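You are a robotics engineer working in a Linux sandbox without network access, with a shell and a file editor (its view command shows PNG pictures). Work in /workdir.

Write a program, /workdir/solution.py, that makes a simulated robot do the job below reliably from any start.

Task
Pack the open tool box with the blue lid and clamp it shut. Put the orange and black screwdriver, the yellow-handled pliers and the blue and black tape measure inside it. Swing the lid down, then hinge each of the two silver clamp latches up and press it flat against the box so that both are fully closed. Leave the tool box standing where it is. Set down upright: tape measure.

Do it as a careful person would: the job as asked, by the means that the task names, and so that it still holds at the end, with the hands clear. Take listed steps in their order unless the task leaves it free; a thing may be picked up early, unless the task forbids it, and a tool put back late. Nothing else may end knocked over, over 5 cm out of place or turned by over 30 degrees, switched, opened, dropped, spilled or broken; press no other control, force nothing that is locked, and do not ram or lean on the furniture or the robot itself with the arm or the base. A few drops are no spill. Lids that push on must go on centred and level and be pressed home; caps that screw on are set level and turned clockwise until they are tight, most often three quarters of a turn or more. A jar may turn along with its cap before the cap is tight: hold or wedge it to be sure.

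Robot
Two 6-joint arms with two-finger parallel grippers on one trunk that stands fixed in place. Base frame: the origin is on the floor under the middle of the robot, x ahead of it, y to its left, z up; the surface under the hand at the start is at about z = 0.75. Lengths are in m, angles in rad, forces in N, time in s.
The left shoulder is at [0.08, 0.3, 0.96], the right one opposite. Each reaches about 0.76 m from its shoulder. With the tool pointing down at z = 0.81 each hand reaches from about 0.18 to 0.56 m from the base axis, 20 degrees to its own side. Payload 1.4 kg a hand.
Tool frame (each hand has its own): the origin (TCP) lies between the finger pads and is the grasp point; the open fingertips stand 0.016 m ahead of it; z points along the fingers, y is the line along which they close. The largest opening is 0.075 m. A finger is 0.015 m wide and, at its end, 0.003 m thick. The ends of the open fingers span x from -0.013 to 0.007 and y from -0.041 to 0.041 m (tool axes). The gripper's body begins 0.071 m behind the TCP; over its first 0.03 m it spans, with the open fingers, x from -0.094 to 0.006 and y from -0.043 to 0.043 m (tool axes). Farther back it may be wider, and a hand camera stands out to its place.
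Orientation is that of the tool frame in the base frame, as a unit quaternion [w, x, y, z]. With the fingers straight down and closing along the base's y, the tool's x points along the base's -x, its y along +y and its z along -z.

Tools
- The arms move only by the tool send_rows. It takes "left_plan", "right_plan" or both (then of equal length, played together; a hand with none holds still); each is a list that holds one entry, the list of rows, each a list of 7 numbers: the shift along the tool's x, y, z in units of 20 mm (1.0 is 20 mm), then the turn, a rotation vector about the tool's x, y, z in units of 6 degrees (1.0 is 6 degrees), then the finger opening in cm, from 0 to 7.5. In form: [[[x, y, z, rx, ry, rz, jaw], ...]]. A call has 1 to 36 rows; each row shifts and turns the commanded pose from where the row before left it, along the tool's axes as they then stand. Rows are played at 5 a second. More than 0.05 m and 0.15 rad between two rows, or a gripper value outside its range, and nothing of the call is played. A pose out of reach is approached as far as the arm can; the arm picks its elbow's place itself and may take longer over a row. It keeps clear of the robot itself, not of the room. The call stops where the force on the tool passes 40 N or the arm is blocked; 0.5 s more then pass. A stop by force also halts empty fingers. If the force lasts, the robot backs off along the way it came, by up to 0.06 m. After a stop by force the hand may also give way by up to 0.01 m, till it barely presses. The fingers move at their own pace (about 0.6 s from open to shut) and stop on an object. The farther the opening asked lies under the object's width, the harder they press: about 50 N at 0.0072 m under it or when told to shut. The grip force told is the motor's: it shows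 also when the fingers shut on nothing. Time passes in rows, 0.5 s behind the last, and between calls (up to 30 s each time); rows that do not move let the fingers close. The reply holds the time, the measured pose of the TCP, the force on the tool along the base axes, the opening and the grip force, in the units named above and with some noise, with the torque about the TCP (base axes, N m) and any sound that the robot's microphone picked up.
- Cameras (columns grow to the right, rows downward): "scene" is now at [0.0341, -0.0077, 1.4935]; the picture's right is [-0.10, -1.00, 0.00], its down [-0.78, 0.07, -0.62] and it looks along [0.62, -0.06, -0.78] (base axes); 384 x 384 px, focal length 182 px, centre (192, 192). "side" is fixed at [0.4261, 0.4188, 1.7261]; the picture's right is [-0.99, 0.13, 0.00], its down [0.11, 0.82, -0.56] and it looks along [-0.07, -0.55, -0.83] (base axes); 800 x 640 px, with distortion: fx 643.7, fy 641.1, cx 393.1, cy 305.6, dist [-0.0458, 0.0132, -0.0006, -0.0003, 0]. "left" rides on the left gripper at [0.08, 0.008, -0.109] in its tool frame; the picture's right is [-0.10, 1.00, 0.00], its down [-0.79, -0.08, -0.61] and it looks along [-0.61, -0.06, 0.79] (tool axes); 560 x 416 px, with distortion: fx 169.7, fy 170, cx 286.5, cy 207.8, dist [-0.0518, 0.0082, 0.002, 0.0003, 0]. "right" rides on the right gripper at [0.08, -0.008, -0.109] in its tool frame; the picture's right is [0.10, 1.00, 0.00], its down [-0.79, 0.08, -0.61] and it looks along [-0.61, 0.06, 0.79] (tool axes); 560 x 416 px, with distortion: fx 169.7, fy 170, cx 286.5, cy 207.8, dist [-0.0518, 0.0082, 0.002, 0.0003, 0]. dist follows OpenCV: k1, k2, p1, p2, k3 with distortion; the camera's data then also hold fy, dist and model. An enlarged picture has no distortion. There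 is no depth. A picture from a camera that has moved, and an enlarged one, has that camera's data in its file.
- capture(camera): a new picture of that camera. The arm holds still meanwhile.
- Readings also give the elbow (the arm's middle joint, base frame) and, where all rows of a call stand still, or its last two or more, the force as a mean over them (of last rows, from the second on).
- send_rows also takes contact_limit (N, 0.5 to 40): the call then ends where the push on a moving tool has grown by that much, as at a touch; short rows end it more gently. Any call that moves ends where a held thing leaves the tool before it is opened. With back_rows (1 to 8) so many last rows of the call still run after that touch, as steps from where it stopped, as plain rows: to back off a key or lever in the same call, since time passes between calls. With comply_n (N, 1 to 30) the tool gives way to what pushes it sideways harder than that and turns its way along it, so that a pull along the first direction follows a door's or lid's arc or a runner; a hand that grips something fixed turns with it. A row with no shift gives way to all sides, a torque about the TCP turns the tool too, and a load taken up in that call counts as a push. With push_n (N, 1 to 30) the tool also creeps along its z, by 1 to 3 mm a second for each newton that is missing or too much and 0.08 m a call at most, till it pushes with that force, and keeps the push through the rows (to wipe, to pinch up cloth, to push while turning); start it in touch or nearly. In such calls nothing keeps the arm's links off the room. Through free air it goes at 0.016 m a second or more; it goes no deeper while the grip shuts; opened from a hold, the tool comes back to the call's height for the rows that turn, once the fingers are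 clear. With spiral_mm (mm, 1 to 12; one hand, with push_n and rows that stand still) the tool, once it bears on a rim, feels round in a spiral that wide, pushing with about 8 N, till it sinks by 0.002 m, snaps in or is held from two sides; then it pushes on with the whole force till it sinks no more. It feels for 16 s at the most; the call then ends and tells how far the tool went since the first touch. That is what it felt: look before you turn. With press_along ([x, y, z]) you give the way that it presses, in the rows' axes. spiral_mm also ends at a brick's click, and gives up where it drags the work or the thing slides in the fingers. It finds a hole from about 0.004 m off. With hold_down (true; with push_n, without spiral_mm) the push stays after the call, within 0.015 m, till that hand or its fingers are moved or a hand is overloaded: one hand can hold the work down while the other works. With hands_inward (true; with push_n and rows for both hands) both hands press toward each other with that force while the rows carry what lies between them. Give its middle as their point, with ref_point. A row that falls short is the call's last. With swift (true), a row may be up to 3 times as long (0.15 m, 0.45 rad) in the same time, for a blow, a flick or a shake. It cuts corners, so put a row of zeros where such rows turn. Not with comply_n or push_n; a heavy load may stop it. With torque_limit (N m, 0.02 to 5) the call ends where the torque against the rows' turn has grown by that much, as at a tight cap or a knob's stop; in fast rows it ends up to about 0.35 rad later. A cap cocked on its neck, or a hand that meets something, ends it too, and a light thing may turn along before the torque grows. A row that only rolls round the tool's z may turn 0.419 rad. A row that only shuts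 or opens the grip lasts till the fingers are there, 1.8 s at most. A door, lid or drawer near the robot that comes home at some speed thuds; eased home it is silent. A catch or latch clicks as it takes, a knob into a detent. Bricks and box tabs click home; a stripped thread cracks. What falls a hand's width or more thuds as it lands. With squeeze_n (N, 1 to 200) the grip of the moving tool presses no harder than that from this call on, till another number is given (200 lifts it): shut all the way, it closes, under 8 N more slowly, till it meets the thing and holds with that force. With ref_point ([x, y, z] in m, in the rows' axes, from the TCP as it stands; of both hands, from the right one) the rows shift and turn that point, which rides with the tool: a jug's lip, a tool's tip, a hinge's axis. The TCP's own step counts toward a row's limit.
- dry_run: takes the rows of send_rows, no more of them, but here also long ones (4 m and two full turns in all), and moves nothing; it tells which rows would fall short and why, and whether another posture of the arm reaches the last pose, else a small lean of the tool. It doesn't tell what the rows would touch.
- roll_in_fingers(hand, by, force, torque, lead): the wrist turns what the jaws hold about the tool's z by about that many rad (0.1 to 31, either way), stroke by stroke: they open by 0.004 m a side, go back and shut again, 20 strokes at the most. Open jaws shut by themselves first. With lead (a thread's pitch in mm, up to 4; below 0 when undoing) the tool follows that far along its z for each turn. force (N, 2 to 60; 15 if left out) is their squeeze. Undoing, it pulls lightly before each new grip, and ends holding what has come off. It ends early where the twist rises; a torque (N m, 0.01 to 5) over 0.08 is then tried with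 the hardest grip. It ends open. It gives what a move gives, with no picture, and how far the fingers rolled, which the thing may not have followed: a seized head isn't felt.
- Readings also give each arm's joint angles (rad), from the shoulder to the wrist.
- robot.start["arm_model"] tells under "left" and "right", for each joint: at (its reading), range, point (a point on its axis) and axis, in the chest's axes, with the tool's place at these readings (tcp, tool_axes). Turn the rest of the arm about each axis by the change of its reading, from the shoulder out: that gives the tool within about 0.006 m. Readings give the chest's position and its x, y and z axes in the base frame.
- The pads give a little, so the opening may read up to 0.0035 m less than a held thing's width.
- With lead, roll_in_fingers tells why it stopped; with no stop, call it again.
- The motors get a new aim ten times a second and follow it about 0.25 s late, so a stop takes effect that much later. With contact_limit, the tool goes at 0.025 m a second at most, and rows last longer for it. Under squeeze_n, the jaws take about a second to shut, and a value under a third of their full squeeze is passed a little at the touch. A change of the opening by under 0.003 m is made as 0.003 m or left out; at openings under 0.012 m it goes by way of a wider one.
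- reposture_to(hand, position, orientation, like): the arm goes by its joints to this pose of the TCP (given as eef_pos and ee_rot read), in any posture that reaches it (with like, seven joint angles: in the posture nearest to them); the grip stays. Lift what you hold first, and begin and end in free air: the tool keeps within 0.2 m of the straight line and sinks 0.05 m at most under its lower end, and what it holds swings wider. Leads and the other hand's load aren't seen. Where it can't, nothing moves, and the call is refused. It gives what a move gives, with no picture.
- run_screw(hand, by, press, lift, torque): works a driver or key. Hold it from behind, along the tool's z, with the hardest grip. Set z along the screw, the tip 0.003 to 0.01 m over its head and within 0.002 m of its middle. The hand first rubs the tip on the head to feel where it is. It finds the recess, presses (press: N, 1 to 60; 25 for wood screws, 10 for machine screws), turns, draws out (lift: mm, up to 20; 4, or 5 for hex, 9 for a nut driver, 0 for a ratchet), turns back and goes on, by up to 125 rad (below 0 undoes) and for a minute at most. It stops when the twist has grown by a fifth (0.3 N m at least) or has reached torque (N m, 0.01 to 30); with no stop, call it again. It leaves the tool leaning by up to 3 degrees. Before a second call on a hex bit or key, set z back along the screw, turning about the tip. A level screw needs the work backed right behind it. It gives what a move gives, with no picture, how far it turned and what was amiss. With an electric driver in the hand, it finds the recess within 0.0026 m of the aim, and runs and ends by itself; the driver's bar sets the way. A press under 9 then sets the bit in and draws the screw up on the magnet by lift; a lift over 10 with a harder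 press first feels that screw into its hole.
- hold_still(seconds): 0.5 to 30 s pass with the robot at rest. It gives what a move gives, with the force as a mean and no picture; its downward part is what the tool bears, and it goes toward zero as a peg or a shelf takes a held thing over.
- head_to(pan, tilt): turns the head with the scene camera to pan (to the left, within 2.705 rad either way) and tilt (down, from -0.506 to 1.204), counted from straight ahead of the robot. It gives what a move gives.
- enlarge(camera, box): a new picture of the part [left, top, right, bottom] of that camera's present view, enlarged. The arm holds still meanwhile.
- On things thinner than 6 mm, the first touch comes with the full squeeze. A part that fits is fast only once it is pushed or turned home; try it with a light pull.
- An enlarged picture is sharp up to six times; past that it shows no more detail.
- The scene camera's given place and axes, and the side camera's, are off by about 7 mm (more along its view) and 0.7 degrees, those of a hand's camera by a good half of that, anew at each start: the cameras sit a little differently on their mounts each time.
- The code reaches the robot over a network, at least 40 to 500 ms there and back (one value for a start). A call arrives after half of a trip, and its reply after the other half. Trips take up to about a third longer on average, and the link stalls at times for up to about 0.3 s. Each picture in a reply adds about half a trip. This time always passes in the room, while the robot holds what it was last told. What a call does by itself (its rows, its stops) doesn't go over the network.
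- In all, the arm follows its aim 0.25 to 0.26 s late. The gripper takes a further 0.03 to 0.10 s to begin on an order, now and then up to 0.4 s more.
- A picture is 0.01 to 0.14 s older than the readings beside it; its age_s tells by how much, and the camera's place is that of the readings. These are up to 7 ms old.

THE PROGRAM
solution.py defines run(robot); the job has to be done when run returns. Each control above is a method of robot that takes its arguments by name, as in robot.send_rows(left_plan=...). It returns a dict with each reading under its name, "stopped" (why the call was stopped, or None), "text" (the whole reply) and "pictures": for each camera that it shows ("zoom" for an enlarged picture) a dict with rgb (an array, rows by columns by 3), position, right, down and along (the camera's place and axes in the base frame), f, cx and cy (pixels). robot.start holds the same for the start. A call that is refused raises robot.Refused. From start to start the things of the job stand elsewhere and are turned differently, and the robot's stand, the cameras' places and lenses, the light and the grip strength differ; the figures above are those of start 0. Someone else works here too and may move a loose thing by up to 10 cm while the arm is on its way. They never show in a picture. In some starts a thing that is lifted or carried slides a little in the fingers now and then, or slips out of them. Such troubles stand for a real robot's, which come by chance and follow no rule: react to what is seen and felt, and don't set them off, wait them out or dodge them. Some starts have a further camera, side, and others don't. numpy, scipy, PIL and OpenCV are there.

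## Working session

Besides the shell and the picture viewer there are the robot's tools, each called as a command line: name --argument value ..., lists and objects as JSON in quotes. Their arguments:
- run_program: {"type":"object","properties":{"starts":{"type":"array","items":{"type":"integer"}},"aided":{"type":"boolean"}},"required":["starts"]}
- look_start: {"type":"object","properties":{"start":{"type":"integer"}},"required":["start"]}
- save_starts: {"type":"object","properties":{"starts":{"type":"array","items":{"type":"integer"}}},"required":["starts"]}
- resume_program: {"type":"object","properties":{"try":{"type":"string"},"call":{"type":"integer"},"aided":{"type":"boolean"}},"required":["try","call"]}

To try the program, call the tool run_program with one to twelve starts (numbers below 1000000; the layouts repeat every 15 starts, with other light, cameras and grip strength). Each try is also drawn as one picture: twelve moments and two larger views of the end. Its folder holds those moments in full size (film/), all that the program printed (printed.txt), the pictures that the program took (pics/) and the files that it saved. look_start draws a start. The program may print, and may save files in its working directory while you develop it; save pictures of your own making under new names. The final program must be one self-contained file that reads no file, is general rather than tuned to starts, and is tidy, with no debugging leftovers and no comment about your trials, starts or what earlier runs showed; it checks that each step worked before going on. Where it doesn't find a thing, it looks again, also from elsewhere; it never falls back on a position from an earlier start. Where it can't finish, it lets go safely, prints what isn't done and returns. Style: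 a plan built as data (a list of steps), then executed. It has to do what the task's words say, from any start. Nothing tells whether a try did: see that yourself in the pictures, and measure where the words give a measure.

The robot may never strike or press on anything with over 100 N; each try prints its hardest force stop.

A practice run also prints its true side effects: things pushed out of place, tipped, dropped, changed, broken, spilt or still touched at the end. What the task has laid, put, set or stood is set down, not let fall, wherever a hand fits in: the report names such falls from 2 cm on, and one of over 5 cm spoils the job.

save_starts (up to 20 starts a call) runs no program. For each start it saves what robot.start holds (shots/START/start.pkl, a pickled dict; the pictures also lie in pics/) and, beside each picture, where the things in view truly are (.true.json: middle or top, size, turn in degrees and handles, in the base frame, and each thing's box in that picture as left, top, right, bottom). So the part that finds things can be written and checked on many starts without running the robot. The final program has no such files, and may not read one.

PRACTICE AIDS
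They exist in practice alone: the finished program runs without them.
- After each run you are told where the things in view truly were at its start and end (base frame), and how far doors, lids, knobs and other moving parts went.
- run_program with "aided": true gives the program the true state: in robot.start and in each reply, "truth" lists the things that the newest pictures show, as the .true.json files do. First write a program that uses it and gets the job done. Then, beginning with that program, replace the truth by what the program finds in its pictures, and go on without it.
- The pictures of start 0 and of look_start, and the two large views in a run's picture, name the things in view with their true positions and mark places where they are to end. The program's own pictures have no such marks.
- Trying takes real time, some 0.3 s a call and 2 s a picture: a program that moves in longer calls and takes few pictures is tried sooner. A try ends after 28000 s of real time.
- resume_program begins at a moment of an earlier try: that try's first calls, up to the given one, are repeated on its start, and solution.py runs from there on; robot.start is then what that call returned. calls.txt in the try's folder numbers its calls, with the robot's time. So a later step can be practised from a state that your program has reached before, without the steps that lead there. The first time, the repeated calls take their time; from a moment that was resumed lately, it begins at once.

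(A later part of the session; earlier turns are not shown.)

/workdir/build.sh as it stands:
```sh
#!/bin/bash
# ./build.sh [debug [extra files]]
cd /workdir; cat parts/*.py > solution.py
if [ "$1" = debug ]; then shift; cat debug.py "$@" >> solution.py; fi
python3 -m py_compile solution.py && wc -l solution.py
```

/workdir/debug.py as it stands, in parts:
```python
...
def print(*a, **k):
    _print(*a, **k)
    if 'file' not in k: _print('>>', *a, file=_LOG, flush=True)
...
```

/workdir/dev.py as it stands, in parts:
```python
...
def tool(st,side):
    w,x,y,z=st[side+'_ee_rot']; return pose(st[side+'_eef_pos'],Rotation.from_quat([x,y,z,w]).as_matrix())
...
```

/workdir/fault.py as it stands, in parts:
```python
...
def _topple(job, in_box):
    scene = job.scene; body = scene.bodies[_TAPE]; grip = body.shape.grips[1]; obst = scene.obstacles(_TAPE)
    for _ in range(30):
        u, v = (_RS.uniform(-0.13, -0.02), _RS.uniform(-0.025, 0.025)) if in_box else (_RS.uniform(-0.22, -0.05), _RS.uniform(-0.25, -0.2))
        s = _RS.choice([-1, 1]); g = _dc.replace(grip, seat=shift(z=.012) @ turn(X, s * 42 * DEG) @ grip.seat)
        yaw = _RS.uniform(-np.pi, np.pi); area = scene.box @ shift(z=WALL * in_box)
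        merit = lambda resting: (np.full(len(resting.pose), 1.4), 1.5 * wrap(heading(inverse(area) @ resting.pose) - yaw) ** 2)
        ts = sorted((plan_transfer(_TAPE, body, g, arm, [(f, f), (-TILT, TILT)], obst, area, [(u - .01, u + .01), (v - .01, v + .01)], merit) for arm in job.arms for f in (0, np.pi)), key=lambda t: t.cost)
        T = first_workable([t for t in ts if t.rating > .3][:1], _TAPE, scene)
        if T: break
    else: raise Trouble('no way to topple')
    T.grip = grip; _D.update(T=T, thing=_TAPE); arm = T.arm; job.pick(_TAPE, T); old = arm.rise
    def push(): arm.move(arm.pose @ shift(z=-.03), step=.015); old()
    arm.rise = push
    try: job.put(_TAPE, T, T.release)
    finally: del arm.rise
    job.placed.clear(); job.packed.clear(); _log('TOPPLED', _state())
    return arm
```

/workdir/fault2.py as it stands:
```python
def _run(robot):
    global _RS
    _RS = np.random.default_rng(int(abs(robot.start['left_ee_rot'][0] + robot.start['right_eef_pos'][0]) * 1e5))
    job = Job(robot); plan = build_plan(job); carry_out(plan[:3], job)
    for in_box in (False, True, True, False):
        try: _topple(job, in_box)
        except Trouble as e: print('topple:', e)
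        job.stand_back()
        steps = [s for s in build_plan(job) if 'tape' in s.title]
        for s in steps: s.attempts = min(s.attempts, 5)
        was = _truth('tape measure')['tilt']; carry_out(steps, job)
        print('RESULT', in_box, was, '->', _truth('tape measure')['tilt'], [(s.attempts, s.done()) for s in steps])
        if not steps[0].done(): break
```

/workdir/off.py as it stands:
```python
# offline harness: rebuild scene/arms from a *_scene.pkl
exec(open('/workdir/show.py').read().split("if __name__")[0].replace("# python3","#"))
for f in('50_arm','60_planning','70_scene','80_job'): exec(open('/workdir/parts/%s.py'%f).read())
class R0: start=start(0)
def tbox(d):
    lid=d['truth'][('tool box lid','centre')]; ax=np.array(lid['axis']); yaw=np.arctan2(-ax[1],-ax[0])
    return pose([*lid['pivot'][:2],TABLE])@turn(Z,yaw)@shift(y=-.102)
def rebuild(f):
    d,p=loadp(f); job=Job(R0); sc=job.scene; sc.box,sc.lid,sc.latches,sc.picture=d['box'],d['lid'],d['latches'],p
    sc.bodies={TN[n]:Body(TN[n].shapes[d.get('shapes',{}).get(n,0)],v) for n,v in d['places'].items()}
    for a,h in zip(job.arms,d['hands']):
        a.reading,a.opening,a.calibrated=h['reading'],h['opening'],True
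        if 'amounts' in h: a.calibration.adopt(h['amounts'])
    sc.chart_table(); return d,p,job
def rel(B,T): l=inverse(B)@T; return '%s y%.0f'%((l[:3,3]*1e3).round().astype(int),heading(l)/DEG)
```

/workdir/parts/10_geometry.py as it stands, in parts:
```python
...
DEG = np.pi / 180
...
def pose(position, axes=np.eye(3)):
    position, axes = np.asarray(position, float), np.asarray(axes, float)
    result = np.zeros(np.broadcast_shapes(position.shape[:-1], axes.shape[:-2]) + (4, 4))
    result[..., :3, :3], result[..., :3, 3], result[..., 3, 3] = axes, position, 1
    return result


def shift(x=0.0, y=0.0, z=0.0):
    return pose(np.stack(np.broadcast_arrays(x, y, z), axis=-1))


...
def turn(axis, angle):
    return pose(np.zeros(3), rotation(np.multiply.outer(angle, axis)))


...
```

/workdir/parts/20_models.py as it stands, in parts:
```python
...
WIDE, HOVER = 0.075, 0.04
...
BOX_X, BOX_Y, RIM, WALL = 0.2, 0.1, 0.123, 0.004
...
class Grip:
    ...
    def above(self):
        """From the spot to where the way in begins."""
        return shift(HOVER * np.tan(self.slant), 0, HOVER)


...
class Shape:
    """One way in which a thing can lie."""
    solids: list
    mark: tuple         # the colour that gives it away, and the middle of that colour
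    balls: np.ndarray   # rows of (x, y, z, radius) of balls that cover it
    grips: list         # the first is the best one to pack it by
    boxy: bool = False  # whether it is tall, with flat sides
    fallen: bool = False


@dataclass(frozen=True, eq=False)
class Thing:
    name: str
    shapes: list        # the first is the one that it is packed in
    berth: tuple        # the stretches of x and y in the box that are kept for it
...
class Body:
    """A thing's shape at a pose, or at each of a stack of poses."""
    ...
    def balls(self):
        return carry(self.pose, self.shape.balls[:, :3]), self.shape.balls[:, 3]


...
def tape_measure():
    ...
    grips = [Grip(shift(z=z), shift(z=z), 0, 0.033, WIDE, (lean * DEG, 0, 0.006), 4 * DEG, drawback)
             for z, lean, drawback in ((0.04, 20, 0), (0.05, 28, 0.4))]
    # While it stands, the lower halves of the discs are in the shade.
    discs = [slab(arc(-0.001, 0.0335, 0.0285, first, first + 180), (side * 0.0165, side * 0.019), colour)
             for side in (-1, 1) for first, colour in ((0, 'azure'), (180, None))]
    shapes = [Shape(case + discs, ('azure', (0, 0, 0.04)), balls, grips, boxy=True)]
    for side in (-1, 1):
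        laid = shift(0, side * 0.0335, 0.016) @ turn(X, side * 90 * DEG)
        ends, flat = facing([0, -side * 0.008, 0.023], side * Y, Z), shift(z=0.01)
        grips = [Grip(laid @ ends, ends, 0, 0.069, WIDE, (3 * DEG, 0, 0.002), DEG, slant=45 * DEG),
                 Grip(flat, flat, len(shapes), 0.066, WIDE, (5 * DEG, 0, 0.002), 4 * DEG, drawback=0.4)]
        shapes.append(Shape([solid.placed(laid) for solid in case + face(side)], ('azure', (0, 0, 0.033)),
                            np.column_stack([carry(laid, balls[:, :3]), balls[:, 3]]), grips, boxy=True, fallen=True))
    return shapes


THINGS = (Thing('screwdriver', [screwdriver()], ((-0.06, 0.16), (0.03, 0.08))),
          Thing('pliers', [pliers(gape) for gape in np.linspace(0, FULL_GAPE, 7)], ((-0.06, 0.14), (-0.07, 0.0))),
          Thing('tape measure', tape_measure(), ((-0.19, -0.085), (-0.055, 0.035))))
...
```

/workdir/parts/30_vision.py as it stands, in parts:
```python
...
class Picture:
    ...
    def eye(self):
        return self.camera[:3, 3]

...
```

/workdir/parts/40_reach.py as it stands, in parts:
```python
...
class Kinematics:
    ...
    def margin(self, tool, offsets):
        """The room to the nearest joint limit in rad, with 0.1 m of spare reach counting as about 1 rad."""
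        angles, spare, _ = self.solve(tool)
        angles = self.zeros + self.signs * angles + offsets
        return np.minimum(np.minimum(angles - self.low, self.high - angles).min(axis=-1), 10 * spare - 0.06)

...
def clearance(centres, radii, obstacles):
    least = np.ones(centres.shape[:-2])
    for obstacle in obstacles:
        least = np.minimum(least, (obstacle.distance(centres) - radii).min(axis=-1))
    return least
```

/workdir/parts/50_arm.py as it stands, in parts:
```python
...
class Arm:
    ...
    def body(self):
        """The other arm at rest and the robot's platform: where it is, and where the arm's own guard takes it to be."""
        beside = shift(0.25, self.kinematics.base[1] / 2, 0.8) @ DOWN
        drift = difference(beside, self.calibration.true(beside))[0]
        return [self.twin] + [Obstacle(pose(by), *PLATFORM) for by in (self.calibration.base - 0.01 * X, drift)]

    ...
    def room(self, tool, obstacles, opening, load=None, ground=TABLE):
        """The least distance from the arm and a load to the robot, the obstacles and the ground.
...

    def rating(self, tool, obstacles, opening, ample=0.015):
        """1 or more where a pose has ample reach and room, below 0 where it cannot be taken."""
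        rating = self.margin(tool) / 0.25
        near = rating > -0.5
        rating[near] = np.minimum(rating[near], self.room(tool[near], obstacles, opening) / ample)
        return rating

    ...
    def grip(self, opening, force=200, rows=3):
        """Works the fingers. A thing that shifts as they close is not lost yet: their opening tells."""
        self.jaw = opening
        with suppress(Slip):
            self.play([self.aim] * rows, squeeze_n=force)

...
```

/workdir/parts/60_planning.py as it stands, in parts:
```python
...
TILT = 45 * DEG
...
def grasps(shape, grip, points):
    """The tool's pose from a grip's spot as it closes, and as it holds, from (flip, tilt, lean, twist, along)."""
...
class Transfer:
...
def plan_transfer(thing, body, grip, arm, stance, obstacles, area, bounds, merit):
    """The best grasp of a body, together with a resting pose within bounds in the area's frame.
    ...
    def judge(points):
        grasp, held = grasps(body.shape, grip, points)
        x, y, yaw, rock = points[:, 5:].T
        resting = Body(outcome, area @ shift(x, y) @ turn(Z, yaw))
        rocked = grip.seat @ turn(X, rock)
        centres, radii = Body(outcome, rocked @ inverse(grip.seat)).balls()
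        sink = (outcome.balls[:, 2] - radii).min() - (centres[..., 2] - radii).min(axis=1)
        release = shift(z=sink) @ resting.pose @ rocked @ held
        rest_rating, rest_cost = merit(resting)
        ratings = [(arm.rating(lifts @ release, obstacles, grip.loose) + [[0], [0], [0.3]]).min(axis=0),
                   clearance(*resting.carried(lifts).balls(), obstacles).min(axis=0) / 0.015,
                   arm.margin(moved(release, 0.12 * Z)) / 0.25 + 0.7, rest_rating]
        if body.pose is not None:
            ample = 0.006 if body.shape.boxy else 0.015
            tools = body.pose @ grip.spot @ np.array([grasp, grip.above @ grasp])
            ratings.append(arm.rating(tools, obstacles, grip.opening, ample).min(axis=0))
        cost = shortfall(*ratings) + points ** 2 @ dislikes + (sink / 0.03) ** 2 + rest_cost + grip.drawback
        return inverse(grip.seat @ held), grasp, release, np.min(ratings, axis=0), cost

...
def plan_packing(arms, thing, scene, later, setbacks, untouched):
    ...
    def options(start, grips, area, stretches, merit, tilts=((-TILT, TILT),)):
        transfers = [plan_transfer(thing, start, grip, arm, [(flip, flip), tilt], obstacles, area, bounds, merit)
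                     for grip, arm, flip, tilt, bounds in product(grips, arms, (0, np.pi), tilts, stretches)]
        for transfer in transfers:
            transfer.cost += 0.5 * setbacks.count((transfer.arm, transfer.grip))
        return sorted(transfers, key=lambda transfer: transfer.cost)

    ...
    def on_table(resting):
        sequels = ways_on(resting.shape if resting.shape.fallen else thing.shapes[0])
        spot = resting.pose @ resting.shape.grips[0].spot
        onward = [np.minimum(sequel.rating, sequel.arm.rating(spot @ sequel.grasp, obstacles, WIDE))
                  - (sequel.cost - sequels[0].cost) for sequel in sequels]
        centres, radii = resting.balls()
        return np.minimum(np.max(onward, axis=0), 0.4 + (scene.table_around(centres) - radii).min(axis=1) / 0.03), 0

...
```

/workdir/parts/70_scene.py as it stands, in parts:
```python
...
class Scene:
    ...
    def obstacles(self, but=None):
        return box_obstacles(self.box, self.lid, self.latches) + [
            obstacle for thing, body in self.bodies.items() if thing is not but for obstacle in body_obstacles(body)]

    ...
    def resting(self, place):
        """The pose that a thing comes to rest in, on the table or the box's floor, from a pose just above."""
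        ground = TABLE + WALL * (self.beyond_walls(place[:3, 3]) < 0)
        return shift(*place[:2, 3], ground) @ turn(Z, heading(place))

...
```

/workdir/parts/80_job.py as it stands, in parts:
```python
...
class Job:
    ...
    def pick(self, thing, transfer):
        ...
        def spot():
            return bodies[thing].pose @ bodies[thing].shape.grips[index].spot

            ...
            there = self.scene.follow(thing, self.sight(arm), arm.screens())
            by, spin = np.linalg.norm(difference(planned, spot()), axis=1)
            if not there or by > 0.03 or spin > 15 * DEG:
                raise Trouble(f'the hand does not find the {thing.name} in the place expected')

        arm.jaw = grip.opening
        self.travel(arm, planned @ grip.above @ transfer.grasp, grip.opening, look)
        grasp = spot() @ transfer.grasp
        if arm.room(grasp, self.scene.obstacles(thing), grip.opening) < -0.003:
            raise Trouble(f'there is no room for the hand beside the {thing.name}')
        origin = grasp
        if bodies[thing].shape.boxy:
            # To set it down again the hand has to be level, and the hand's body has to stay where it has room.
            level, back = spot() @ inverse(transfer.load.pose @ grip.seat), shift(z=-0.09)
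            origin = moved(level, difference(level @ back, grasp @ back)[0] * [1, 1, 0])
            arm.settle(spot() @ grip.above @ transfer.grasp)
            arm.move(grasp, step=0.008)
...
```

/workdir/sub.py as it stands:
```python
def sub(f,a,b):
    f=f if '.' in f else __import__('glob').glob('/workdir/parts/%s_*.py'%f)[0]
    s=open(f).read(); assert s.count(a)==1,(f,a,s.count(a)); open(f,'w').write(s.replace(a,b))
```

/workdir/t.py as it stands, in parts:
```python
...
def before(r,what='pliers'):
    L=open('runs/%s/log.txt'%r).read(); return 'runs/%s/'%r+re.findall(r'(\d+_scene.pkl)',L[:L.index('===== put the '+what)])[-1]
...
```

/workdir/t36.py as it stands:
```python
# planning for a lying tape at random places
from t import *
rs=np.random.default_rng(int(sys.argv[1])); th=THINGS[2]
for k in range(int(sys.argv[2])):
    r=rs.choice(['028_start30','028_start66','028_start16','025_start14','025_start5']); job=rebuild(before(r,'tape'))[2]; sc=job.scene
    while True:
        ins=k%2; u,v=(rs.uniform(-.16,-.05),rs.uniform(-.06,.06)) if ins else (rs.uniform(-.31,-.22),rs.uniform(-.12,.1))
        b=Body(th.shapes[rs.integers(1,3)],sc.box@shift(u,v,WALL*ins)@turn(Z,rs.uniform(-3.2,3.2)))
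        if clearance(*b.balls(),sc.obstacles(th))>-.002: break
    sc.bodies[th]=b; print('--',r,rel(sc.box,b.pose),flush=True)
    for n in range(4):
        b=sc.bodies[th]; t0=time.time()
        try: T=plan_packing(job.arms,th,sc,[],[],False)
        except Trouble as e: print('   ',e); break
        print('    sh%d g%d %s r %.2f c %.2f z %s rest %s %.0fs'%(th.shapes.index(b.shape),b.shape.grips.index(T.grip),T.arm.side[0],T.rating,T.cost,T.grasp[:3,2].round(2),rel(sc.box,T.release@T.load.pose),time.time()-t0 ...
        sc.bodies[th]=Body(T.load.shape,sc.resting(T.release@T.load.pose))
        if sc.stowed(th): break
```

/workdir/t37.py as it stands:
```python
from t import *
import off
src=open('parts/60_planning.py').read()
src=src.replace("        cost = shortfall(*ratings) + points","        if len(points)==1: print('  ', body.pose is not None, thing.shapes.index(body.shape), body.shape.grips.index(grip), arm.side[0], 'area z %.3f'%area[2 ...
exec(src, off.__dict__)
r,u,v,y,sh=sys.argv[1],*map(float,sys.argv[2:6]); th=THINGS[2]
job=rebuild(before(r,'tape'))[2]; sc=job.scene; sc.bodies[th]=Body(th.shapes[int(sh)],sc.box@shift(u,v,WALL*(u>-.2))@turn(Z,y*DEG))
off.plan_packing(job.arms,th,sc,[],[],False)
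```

```bash
cd /workdir && export OMP_NUM_THREADS=1 OPENBLAS_NUM_THREADS=1 && python3 - <<'E'
from sub import sub
sub('20',"    slant: float = 0.0  # how far the way in tilts from straight down, about the spot's y\n",
"    slant: float = 0.0  # of the way in, from straight down about the spot's y\n    tilt: float = 45 * DEG  # how far the hand may point off that way\n")
sub('20',"DEG, slant=45 * DEG)","DEG, slant=45 * DEG, tilt=12 * DEG)")
sub('60',"TILT = 45 * DEG\n\n\n","")
sub('60',"dislikes /= np.array([1, TILT, *grip.leeway","dislikes /= np.array([1, grip.tilt, *grip.leeway")
sub('60',"merit, tilts=((-TILT, TILT),)):","merit, tilts=((-1, 1),)):")
sub('60',"""plan_transfer(thing, start, grip, arm, [(flip, flip), tilt], obstacles, area, bounds, merit)
""","""plan_transfer(thing, start, grip, arm, flip, tilt, obstacles, area, bounds, merit)
""")
sub('60',"def plan_transfer(thing, body, grip, arm, stance, obstacles, area, bounds, merit):","def plan_transfer(thing, body, grip, arm, flip, tilt, obstacles, area, bounds, merit):")
sub('60',"    stance: bounds of the hand's flip and tilt. For a body without a pose, any grasp will do.","    tilt: bounds of the hand's tilt, as shares of what the grip allows. For a body without a pose, any grasp will do.")
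sub('60',"    limits = [*stance, *((-most, most) for most in grip.leeway), *bounds, (-4, 4), (-grip.rock, grip.rock)]",
"    limits = [(flip, flip), grip.tilt * np.array(tilt), *((-most, most) for most in grip.leeway),\n              *bounds, (-4, 4), (-grip.rock, grip.rock)]")
sub('60',"        tilts = TILT * np.array([(-1, -0.5), (-0.25, 0.25), (0.5, 1)])\n","        tilts = (-1, -0.5), (-0.25, 0.25), (0.5, 1)\n")
E
sed -i 's/\[(f, f), (-TILT, TILT)\]/f, (-1, 1)/' fault.py; grep -n TILT parts/*.py; sed -n 1,8p parts/60_planning.py
timeout 570 python3 t36.py 0 8 > o1.txt & timeout 570 python3 t36.py 1 8 > o2.txt; wait; cat o1.txt o2.txt
```

```text
# ---------------------------------------------------------------------------------------------
# Planning
# ---------------------------------------------------------------------------------------------

def search(cost, bounds, count, climbers):
    """The cheapest point within the bounds that ever fewer climbers, with ever shorter steps, find."""
-- 025_start5 [-286 -111    0] y-177
    sh2 g0 l r 0.72 c 1.13 z [-0.68 -0.02 -0.73] rest [-260 -135    0] y25 22s
    sh0 g0 r r 0.83 c 0.56 z [ 0.36  0.09 -0.93] rest [-127  -35    4] y90 6s
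-- 028_start30 [-100   52    4] y178
    there is no way to move the tape measure
-- 025_start5 [-272 -114    0] y63
    sh1 g0 l r 0.83 c 0.34 z [-0.73 -0.01 -0.69] rest [-201 -154    0] y-21 22s
    sh0 g0 r r 0.80 c 0.60 z [-0.42  0.15 -0.89] rest [-121  -28    4] y-108 6s
-- 028_start30 [-125   11    4] y-59
    there is no way to move the tape measure
-- 025_start14 [-302   63    0] y-96
    sh1 g1 l r 0.47 c 1.32 z [-0.09  0.06 -0.99] rest [-258 -158    0] y94 22s
    sh1 g1 l r 0.52 c 1.18 z [-0.  0. -1.] rest [-237 -169    0] y99 26s
    sh1 g1 l r 0.36 c 1.49 z [ 0. -0. -1.] rest [-253 -149    0] y101 26s
    sh1 g1 l r 0.41 c 1.38 z [-0.  0. -1.] rest [-193 -238    0] y73 26s
-- 025_start14 [-110   36    4] y-99
    there is no way to move the tape measure
-- 025_start14 [-274  -76    0] y-150
    sh1 g1 r r 0.38 c 1.55 z [-0.49  0.   -0.87] rest [ -11 -232    0] y-150 23s
    sh1 g0 r r 1.17 c 0.06 z [-0.73  0.   -0.68] rest [-194 -316    0] y78 23s
    sh0 g0 l r 1.16 c 0.19 z [-0.42 -0.02 -0.91] rest [-127  -21    4] y180 6s
-- 025_start14 [-127   21    4] y-110
    there is no way to move the tape measure
-- 028_start16 [-282  -27    0] y-33
    there is no way to move the tape measure
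-- 025_start5 [-100  -57    4] y14
    there is no way to move the tape measure
-- 025_start14 [-280   53    0] y-17
    sh1 g1 l r 0.42 c 1.40 z [ 0.35  0.   -0.94] rest [-172 -317    0] y-57 21s
    sh1 g0 r r 0.51 c 1.84 z [-0.56 -0.01 -0.83] rest [-145   43    4] y48 3s
-- 028_start66 [-145  -12    4] y-87
    there is no way to move the tape measure
-- 028_start66 [-242  -58    0] y176
    there is no way to move the tape measure
-- 028_start16 [-142   56    4] y6
    there is no way to move the tape measure
-- 028_start66 [-254   51    0] y41
    sh1 g0 l r 0.55 c 1.20 z [-0.6   0.02 -0.8 ] rest [-110 -273    0] y-150 25s
    sh0 g0 r r 1.43 c 0.01 z [ 0.08  0.02 -1.  ] rest [-134  -12    4] y174 7s
-- 025_start14 [-156    3    4] y-15
    sh2 g1 l r 0.43 c 2.37 z [ 0.14  0.08 -0.99] rest [-183 -257    1] y83 23s
    sh2 g0 r r 1.18 c 0.07 z [-0.67 -0.   -0.75] rest [-119 -244    0] y-167 25s
    sh0 g0 l r 1.13 c 0.20 z [-0.41 -0.01 -0.91] rest [-127  -22    4] y-180 6s
```

```bash
cd /workdir && export OMP_NUM_THREADS=1 OPENBLAS_NUM_THREADS=1 && python3 - <<'E'
from sub import sub
sub('60','''        tilts = (-1, -0.5), (-0.25, 0.25), (0.5, 1)
        return options(Body(shape, None), shape.grips[:1], floor, inside, in_box, tilts)[:8]
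''','''        """Grasps by which a thing on the table could be stood up or, if it need not be, be packed."""
        if shape.fallen:
            return options(Body(shape, None), shape.grips[:1], box, [in_front], on_table)
        tilts = (-1, -0.5), (-0.25, 0.25), (0.5, 1)
        return options(Body(shape, None), shape.grips[:1], floor, inside, in_box, tilts)[:8]
''')
E
timeout 570 python3 t36.py 0 7 > o1.txt & timeout 570 python3 t36.py 1 7 > o2.txt; wait; cat o1.txt o2.txt;
```

```text
-- 025_start5 [-286 -111    0] y-177
    sh2 g1 r r 0.90 c 0.66 z [-0.16 -0.   -0.99] rest [  44 -253    0] y-51 23s
    sh2 g0 r r 0.83 c 0.33 z [-0.73  0.   -0.68] rest [  91 -271    0] y-163 21s
    sh0 g0 r r 0.86 c 0.52 z [-0.41 -0.08 -0.91] rest [-125  -23    4] y-109 5s
-- 028_start30 [-100   52    4] y178
    there is no way to move the tape measure
-- 025_start5 [-272 -114    0] y63
    sh1 g0 l r 0.82 c 0.39 z [-0.74  0.01 -0.67] rest [-250 -130    0] y-11 22s
    sh0 g0 r r 0.90 c 0.60 z [ 0.35  0.22 -0.91] rest [-125  -36    4] y88 7s
-- 028_start30 [-125   11    4] y-59
    there is no way to move the tape measure
-- 025_start14 [-302   63    0] y-96
    sh1 g1 l r 1.15 c 0.51 z [-0.09  0.06 -0.99] rest [-260 -176    0] y87 22s
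    sh1 g1 l r 1.01 c 0.55 z [-0.01 -0.   -1.  ] rest [-188 -250    0] y82 25s
    sh1 g1 l r 0.99 c 0.57 z [ 0. -0. -1.] rest [-239 -161    0] y109 28s
    sh1 g1 l r 1.03 c 0.54 z [ 0. -0. -1.] rest [-260 -151    0] y82 25s
-- 025_start14 [-110   36    4] y-99
    there is no way to move the tape measure
-- 025_start14 [-274  -76    0] y-150
    sh1 g1 l r 1.04 c 0.64 z [-0.49  0.   -0.87] rest [-108 -261    0] y141 23s
    sh1 g1 r r 0.99 c 0.57 z [ 0.04 -0.   -1.  ] rest [  83 -314    0] y171 27s
    sh1 g0 r r 1.20 c 0.05 z [-0.73 -0.   -0.69] rest [-193 -289    0] y100 26s
    sh0 g0 l r 1.16 c 0.24 z [-0.43 -0.09 -0.9 ] rest [-126  -29    4] y178 7s
-- 028_start16 [-282  -27    0] y-33
    sh1 g1 l r 0.75 c 1.04 z [ 0.59  0.03 -0.81] rest [-260 -214    0] y-92 22s
    sh1 g0 r r 0.77 c 0.78 z [-0.7  -0.01 -0.72] rest [  23 -249    0] y26 26s
    sh0 g0 r r 1.37 c 0.08 z [ 0.27 -0.09 -0.96] rest [-121  -35    4] y88 6s
-- 025_start5 [-100  -57    4] y14
    there is no way to move the tape measure
-- 025_start14 [-280   53    0] y-17
    sh1 g1 l r 1.04 c 0.59 z [ 0.35  0.   -0.94] rest [-181 -222    0] y73 20s
    sh1 g0 l r 1.14 c 0.09 z [-0.73 -0.   -0.68] rest [-191 -179    0] y-12 26s
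    sh0 g0 l r 1.11 c 0.20 z [ 0.41  0.08 -0.91] rest [-126  -23    4] y1 7s
-- 028_start66 [-145  -12    4] y-87
    there is no way to move the tape measure
-- 028_start66 [-242  -58    0] y176
    sh1 g1 r r 0.99 c 0.57 z [-0.01  0.   -1.  ] rest [  87 -315    0] y72 28s
    sh1 g0 r r 1.37 c 0.01 z [-0.73 -0.   -0.68] rest [  34 -305    0] y33 28s
    sh0 g0 r r 1.41 c 0.00 z [-0.01 -0.01 -1.  ] rest [-135  -10    4] y-9 6s
-- 028_start16 [-142   56    4] y6
    there is no way to move the tape measure
-- 028_start66 [-254   51    0] y41
    sh1 g1 r r 0.99 c 0.85 z [ 0.71 -0.03 -0.71] rest [  48 -230    0] y111 25s
    sh1 g0 r r 0.93 c 0.31 z [-0.7   0.01 -0.71] rest [  24 -314    0] y8 26s
    sh0 g0 r r 1.38 c 0.00 z [-0.01  0.02 -1.  ] rest [-135  -10    4] y5 7s
```

```bash
cd /workdir && export OMP_NUM_THREADS=1 OPENBLAS_NUM_THREADS=1 && (python3 t37.py 028_start30 -.125 .011 -59 1 2>&1 | grep "True 1 1" | cut -c1-150 > o1.txt &  python3 t37.py 025_start14 -.127 .021 -110 1 2>&1 | grep "True 1 1" | cut -c1-150 > o2.txt; wait; cat o1.txt o2.txt)
```

```text
   True 1 1 l area z 0.750 [  0. -34. -99.] [-258. -190.] rel, clear, lift, rest, grasp [ 0.31  4.32  2.15  0.18 -0.74]
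   True 1 1 l area z 0.750 [180.   6.  86.] [-253. -130.] rel, clear, lift, rest, grasp [ 0.9   0.97  1.56  0.34 -0.78]
   True 1 1 r area z 0.750 [   0.    5. -229.] [  46. -260.] rel, clear, lift, rest, grasp [ 1.72  4.38  2.42  0.99 -0.41]
   True 1 1 r area z 0.750 [ 180.  -16. -202.] [  18. -320.] rel, clear, lift, rest, grasp [ 1.74  9.22  1.6   0.99 -0.69]
   True 1 1 l area z 0.750 [   0.    1. -102.] [-209. -244.] rel, clear, lift, rest, grasp [ 1.65  4.67  1.76  0.97 -0.5 ]
   True 1 1 l area z 0.750 [180.   9. 103.] [-252. -164.] rel, clear, lift, rest, grasp [ 1.86  2.35  2.77  0.97 -0.76]
   True 1 1 r area z 0.750 [   0.   -3. -228.] [  11. -303.] rel, clear, lift, rest, grasp [ 2.69  8.03  2.84  0.97 -3.5 ]
   True 1 1 r area z 0.750 [ 180.   22. -216.] [ -13. -305.] rel, clear, lift, rest, grasp [ 1.91  7.96  2.61  0.97 -0.72]
```

```bash
cd /workdir && export OMP_NUM_THREADS=1 OPENBLAS_NUM_THREADS=1 && python3 t37.py 025_start14 -.260 -.176 87 1 2>&1 | grep "True 1\|False 1" | cut -c1-150
```

```text
   True 1 0 l area z 0.754 [  0.  12. -90.] [-132.    4.] rel, clear, lift, rest, grasp [ 0.06  2.18  2.73  3.06 -4.17]
   True 1 0 l area z 0.754 [180. -12. -27.] [-130.  -49.] rel, clear, lift, rest, grasp [-0.52  1.12  0.18  1.39 -0.61]
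   True 1 0 r area z 0.754 [  0. -12.  45.] [-143.   44.] rel, clear, lift, rest, grasp [ 0.25  1.12  0.98  1.39 -0.14]
   True 1 0 r area z 0.754 [180.   3.  50.] [-146.   45.] rel, clear, lift, rest, grasp [ 0.12  1.02  0.43  1.28 -0.54]
   True 1 0 l area z 0.750 [  0.   7. -44.] [-118. -238.] rel, clear, lift, rest, grasp [ 1.63  3.12  1.51  1.18 -4.18]
   True 1 0 l area z 0.750 [180. -12. 201.] [-260. -130.] rel, clear, lift, rest, grasp [-0.44  1.81  2.65  1.14 -0.4 ]
   True 1 0 r area z 0.750 [ 0. -9.  1.] [-119. -281.] rel, clear, lift, rest, grasp [ 0.58  6.77  2.12  1.18 -0.41]
   True 1 0 r area z 0.750 [180.   3.  86.] [-211. -286.] rel, clear, lift, rest, grasp [ 1.5   7.38  2.42  1.14 -0.5 ]
   False 1 0 l area z 0.750 [  0.   0. -92.] [-258. -157.] rel, clear, lift, rest, grasp [1.63 3.15 3.79 1.18]
   False 1 0 l area z 0.750 [180.   5.  -8.] [-201. -182.] rel, clear, lift, rest, grasp [1.48 2.12 1.39 1.18]
   False 1 0 r area z 0.750 [  0.  -0. -25.] [-108. -247.] rel, clear, lift, rest, grasp [1.54 4.01 3.05 1.18]
   False 1 0 r area z 0.750 [180.   2.  95.] [-202. -285.] rel, clear, lift, rest, grasp [1.38 7.08 1.82 1.14]
   True 1 1 l area z 0.750 [   0.  -13. -105.] [-208. -272.] rel, clear, lift, rest, grasp [1.38 6.21 2.06 0.97 1.42]
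   True 1 1 l area z 0.750 [180.  -0. 115.] [-233. -163.] rel, clear, lift, rest, grasp [1.54 1.63 2.09 0.97 2.43]
   True 1 1 r area z 0.750 [  0. -13. 147.] [ -60. -283.] rel, clear, lift, rest, grasp [2.11 5.42 2.81 0.97 1.39]
   True 1 1 r area z 0.750 [180.  -6. 205.] [ -35. -285.] rel, clear, lift, rest, grasp [ 2.39  6.58  2.24  0.97 -3.55]
```

```bash
cd /workdir && export OMP_NUM_THREADS=1 OPENBLAS_NUM_THREADS=1 && python3 - <<'E'
from sub import sub
sub('60','''        spot = resting.pose @ resting.shape.grips[0].spot
        onward = [np.minimum(sequel.rating, sequel.arm.rating(spot @ sequel.grasp, obstacles, WIDE))
                  - (sequel.cost - sequels[0].cost) for sequel in sequels]
''','''        grip = resting.shape.grips[0]
        spots = resting.pose @ grip.spot @ np.array([np.eye(4), grip.above])[:, None]
        onward = [np.minimum(sequel.rating, sequel.arm.rating(spots @ sequel.grasp, obstacles, WIDE).min(axis=0))
                  - (sequel.cost - sequels[0].cost) for sequel in sequels]
''')
sub('20',"shift(z=0.01)\n","shift(z=0.018)\n")
sub('20',"4 * DEG, drawback=0.4)]\n        shapes","4 * DEG, drawback=1)]\n        shapes")
E
cat >> t36.py <<'E'
E
cat > t38.py <<'E'
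# best grasp clearance (mm) for a lying tape in the box
from t import *
rs=np.random.default_rng(0); th=THINGS[2]; out=[]
for k in range(40):
    r=rs.choice(['028_start30','028_start66','028_start16','025_start14','025_start5']); job=rebuild(before(r,'tape'))[2]; sc=job.scene
    while True:
        u,v=(rs.uniform(-.16,-.05),rs.uniform(-.06,.06))
        b=Body(th.shapes[rs.integers(1,3)],sc.box@shift(u,v,WALL)@turn(Z,rs.uniform(-3.2,3.2)))
        if clearance(*b.balls(),sc.obstacles(th))>-.002: break
    obs=sc.obstacles(th); res=[]
    for g in b.shape.grips:
      for lean in (g.leeway[0],20*DEG):
        best=(-1,)
        for a in job.arms:
            P=np.column_stack([rs.integers(0,2,1500)*np.pi,rs.uniform(-g.tilt,g.tilt,1500),rs.uniform(-lean,lean,1500),np.zeros(1500),rs.uniform(-.002,.002,1500)])
            G=grasps(b.shape,g,P)[0]; T=b.pose@g.spot@np.array([G,g.above@G])
            rm=np.where(a.margin(T).min(0)>.03,a.room(T,obs,WIDE).min(0),-.099); i=rm.argmax(); best=max(best,(rm[i],))
        res.append(round(1e3*best[0]))
    out.append(res)
out=np.array(out); print('erect, erect20, flat, flat20'); print([[ (out[:,j]>t).mean().round(2) for j in range(4)] for t in (0,-4,-8)]); print(out.T)
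E
python3 t38.py
```

```text
erect, erect20, flat, flat20
[[np.float64(0.0), np.float64(0.05), np.float64(0.22), np.float64(0.45)], [np.float64(0.0), np.float64(0.05), np.float64(0.4), np.float64(0.65)], [np.float64(0.0), np.float64(0.05), np.float64(0.5), np.float64(0.85)]]
[[-99 -15 -15 -23 -13 -99 -20 -99 -99 -99 -20 -11 -99 -19 -24 -14 -15 -56 -99 -12 -99 -99 -21 -14 -99 -14 -13 -15 -99 -19 -17 -99 -99 -16 -11 -99 -99 -14 -15 -99]
 [-99 -12 -10 -18  -9 -99 -19 -99 -37 -99 -16 -11 -99 -16 -20 -14 -15 -35 -99   4 -99  10 -17 -14 -99  -9 -13 -13 -34 -15 -17 -99 -99 -14 -11 -99 -34 -12 -14 -99]
 [-13   0 -12 -16  -3   0   7  16   0 -12 -12  -7  12  14 -15 -15  -4   0 -15  -9  14 -12  -2  -2 -10  15   3  -9 -16 -15  -7  -4 -15  -9 -13 -13 -12   5 -15   9]
 [ -3   0 -12  -2   2   2   8  16   8  -4 -13  -7  11  22 -13   8   0  13 -14  15  13  -5  21   0  -7  15   6   0   1  -6  -4  -3  -4  -5  -1 -14  12   5 -12   9]]
```

```bash
cd /workdir && export OMP_NUM_THREADS=1 OPENBLAS_NUM_THREADS=1 && python3 - <<'E'
from sub import sub
sub('20',"shift(z=0.018)\n","shift(z=0.011)\n")
sub('20',"0.066, WIDE, (5 * DEG, 0, 0.002), 4 * DEG, drawback=1)]","0.066, WIDE, (12 * DEG, 0, 0.002), 4 * DEG, drawback=1)]")
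sub('20',"    fallen: bool = False\n","""    fallen: bool = False

    @property
    def crowding(self):
        \"\"\"How much of the margin round the hand may be given up to get at it.\"\"\"
        return 0.007 if self.fallen else 0
""")
sub('50',"def rating(self, tool, obstacles, opening, ample=0.015):","def rating(self, tool, obstacles, opening, ample=0.015, crowding=0):")
sub('50',"self.room(tool[near], obstacles, opening) / ample)","(self.room(tool[near], obstacles, opening) + crowding) / ample)")
sub('60',"arm.rating(tools, obstacles, grip.opening, ample)","arm.rating(tools, obstacles, grip.opening, ample, body.shape.crowding)")
sub('80',"        if arm.room(grasp, self.scene.obstacles(thing), grip.opening) < -0.003:","        if arm.room(grasp, self.scene.obstacles(thing), grip.opening) < -0.003 - bodies[thing].shape.crowding:")
E
./build.sh debug fault.py fault2.py
```

```text
1833 solution.py
```

run_program --starts '[1,0]' --aided true

```text
start 1: the program ran to its end; ended at 663 s after 262 calls; force stops 0; side effects: tape measure tipped; picture: runs/031_start1/film.png
truly, at the start (base frame, m): cross screwdriver middle [0.283, -0.071, 0.765], turned -135.0 degrees; tool box top [0.587, -0.092, 0.754], turned -45.0 degrees; pliers middle [0.56, 0.217, 0.758], turned -135.0 degrees; tape measure middle [0.424, 0.071, 0.783], turned -135.0 degrees; tool box lid middle [0.706, 0.028, 0.965], turned to 105.0 degrees (shut 0.0, open 105.0); left tool box latch middle [0.412, -0.108, 0.832], turned to 90.0 degrees (shut 0.0, open 90.0); right tool box latch middle [0.571, -0.267, 0.832], turned to 90.0 degrees (shut 0.0, open 90.0); test lamp switch middle [0.464, -0.479, 0.779], turned to 7.0 degrees (shut -7.0, open 7.0); violet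 test lamp middle [0.495, -0.475, 0.792], turned 97.0 degrees; tool box middle [0.584, -0.095, 0.811], turned -45.0 degrees; tracker power switch middle [0.386, -0.598, 0.8], turned to -7.0 degrees (shut -7.0, open 7.0); violet test lamp cord middle [0.216, -0.544, 0.756]; log key middle [0.35, -0.633, 0.798], slid to -0.0 (shut 0.0, open 0.005); calibration key middle [0.315, -0.668, 0.798], slid to -0.0 (shut 0.0, open 0.005); record key middle [0.279, -0.704, 0.798], slid to -0.0 (shut 0.0, open 0.005)
truly, at the end (base frame, m): cross screwdriver middle [0.283, -0.071, 0.765], turned -135.0 degrees; tool box top [0.586, -0.093, 0.754], turned -45.0 degrees; pliers middle [0.56, 0.217, 0.758], turned -135.0 degrees; tape measure middle [0.407, -0.341, 0.766], turned -177.0 degrees; tool box lid middle [0.705, 0.027, 0.965], turned to 105.0 degrees (shut 0.0, open 105.0); left tool box latch middle [0.411, -0.11, 0.832], turned to 90.0 degrees (shut 0.0, open 90.0); right tool box latch middle [0.57, -0.268, 0.832], turned to 90.0 degrees (shut 0.0, open 90.0); test lamp switch middle [0.464, -0.479, 0.779], turned to 7.0 degrees (shut -7.0, open 7.0); violet test lamp middle [0.495, -0.475, 0.792], turned 97.0 degrees; tracker power switch middle [0.386, -0.598, 0.8], turned to -7.0 degrees (shut -7.0, open 7.0); log key middle [0.35, -0.633, 0.798], slid to -0.0 (shut 0.0, open 0.005); violet test lamp cord middle [0.216, -0.544, 0.756]; calibration key middle [0.315, -0.668, 0.798], slid to -0.0 (shut 0.0, open 0.005); record key middle [0.279, -0.704, 0.798], slid to -0.0 (shut 0.0, open 0.005); tool box middle [0.583, -0.096, 0.811], turned -45.0 degrees
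truly, parts that move: tool box lid turns from 0 (shut) to 105 (open) degrees: 105 at the start, 105 to 105 on the way, 105 at the end; left tool box latch turns from 0 (shut) to 90 (open) degrees: 90 at the start, 90 to 90 on the way, 90 at the end; right tool box latch turns from 0 (shut) to 90 (open) degrees: 90 at the start, 90 to 90 on the way, 90 at the end; test lamp switch turns from -7 (shut) to 7 (open) degrees: 7 at the start, 7 to 7 on the way, 7 at the end; tracker power switch turns from -7 (shut) to 7 (open) degrees: -7 at the start, -7 to -7 on the way, -7 at the end; log key slides from 0 (shut) to 5 (open) mm: -0 at the start, -0 to -0 on the way, -0 at the end; calibration key slides from 0 (shut) to 5 (open) mm: -0 at the start, -0 to -0 on the way, -0 at the end; record key slides from 0 (shut) to 5 (open) mm: -0 at the start, -0 to -0 on the way, -0 at the end
RESULT False 90 -> 1 [(4, True), (4, True)]
While trying to put the tape measure in the box: the fingers missed the tape measure.
While trying to put the tape measure in the box: the fingers do not get down beside the tape measure.
While trying to put the tape measure in the box: the fingers missed the tape measure.
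While trying to put the tape measure in the box: the hand does not find the tape measure in the place expected.
RESULT True 90 -> 90 [(0, np.False_), (4, False)]

start 0: the program ran to its end; ended at 613 s after 250 calls; force stops 0; side effects: tape measure tipped; picture: runs/031_start0/film.png
truly, at the start (base frame, m): cross screwdriver middle [0.247, -0.177, 0.765], turned -135.0 degrees; tool box top [0.552, -0.198, 0.754], turned -45.0 degrees; pliers middle [0.524, 0.111, 0.758], turned -135.0 degrees; tape measure middle [0.389, -0.035, 0.783], turned -135.0 degrees; tool box lid middle [0.671, -0.078, 0.965], turned to 105.0 degrees (shut 0.0, open 105.0); left tool box latch middle [0.377, -0.214, 0.832], turned to 90.0 degrees (shut 0.0, open 90.0); right tool box latch middle [0.535, -0.373, 0.832], turned to 90.0 degrees (shut 0.0, open 90.0); tool box middle [0.548, -0.201, 0.811], turned -45.0 degrees; test lamp switch middle [0.428, -0.585, 0.779], turned to 7.0 degrees (shut -7.0, open 7.0); violet test lamp middle [0.46, -0.582, 0.792], turned 97.0 degrees; violet test lamp cord middle [0.18, -0.65, 0.756]
truly, at the end (base frame, m): cross screwdriver middle [0.247, -0.177, 0.765], turned -135.0 degrees; tool box top [0.552, -0.198, 0.754], turned -45.0 degrees; pliers middle [0.524, 0.111, 0.758], turned -135.0 degrees; tape measure middle [0.424, -0.467, 0.766], turned -180.0 degrees; tool box lid middle [0.671, -0.078, 0.965], turned to 105.0 degrees (shut 0.0, open 105.0); left tool box latch middle [0.377, -0.214, 0.832], turned to 90.0 degrees (shut 0.0, open 90.0); right tool box latch middle [0.535, -0.373, 0.832], turned to 90.0 degrees (shut 0.0, open 90.0); test lamp switch middle [0.428, -0.585, 0.779], turned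 to 7.0 degrees (shut -7.0, open 7.0); violet test lamp middle [0.46, -0.582, 0.792], turned 97.0 degrees; tool box middle [0.548, -0.201, 0.811], turned -45.0 degrees; tracker power switch middle [0.35, -0.704, 0.8], turned to -7.0 degrees (shut -7.0, open 7.0); violet test lamp cord middle [0.18, -0.65, 0.756]; log key middle [0.315, -0.739, 0.798], slid to -0.0 (shut 0.0, open 0.005); calibration key middle [0.279, -0.774, 0.798], slid to -0.0 (shut 0.0, open 0.005)
truly, parts that move: tool box lid turns from 0 (shut) to 105 (open) degrees: 105 at the start, 105 to 105 on the way, 105 at the end; left tool box latch turns from 0 (shut) to 90 (open) degrees: 90 at the start, 90 to 90 on the way, 90 at the end; right tool box latch turns from 0 (shut) to 90 (open) degrees: 90 at the start, 90 to 90 on the way, 90 at the end; test lamp switch turns from -7 (shut) to 7 (open) degrees: 7 at the start, 7 to 7 on the way, 7 at the end; tracker power switch turns from -7 (shut) to 7 (open) degrees: -7 at the start, -7 to -7 on the way, -7 at the end; log key slides from 0 (shut) to 5 (open) mm: -0 at the start, -0 to -0 on the way, -0 at the end; calibration key slides from 0 (shut) to 5 (open) mm: -0 at the start, -0 to -0 on the way, -0 at the end; record key slides from 0 (shut) to 5 (open) mm: -0 at the start, -0 to -0 on the way, -0 at the end
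RESULT False 90 -> 1 [(4, True), (4, True)]
While trying to put the tape measure in the box: the hand does not find the tape measure in the place expected.
While trying to put the tape measure in the box: the fingers do not get down beside the tape measure.
While trying to put the tape measure in the box: the fingers do not get down beside the tape measure.
While trying to put the tape measure in the box: the fingers do not get down beside the tape measure.
RESULT True 90 -> 90 [(0, np.False_), (4, False)]
```

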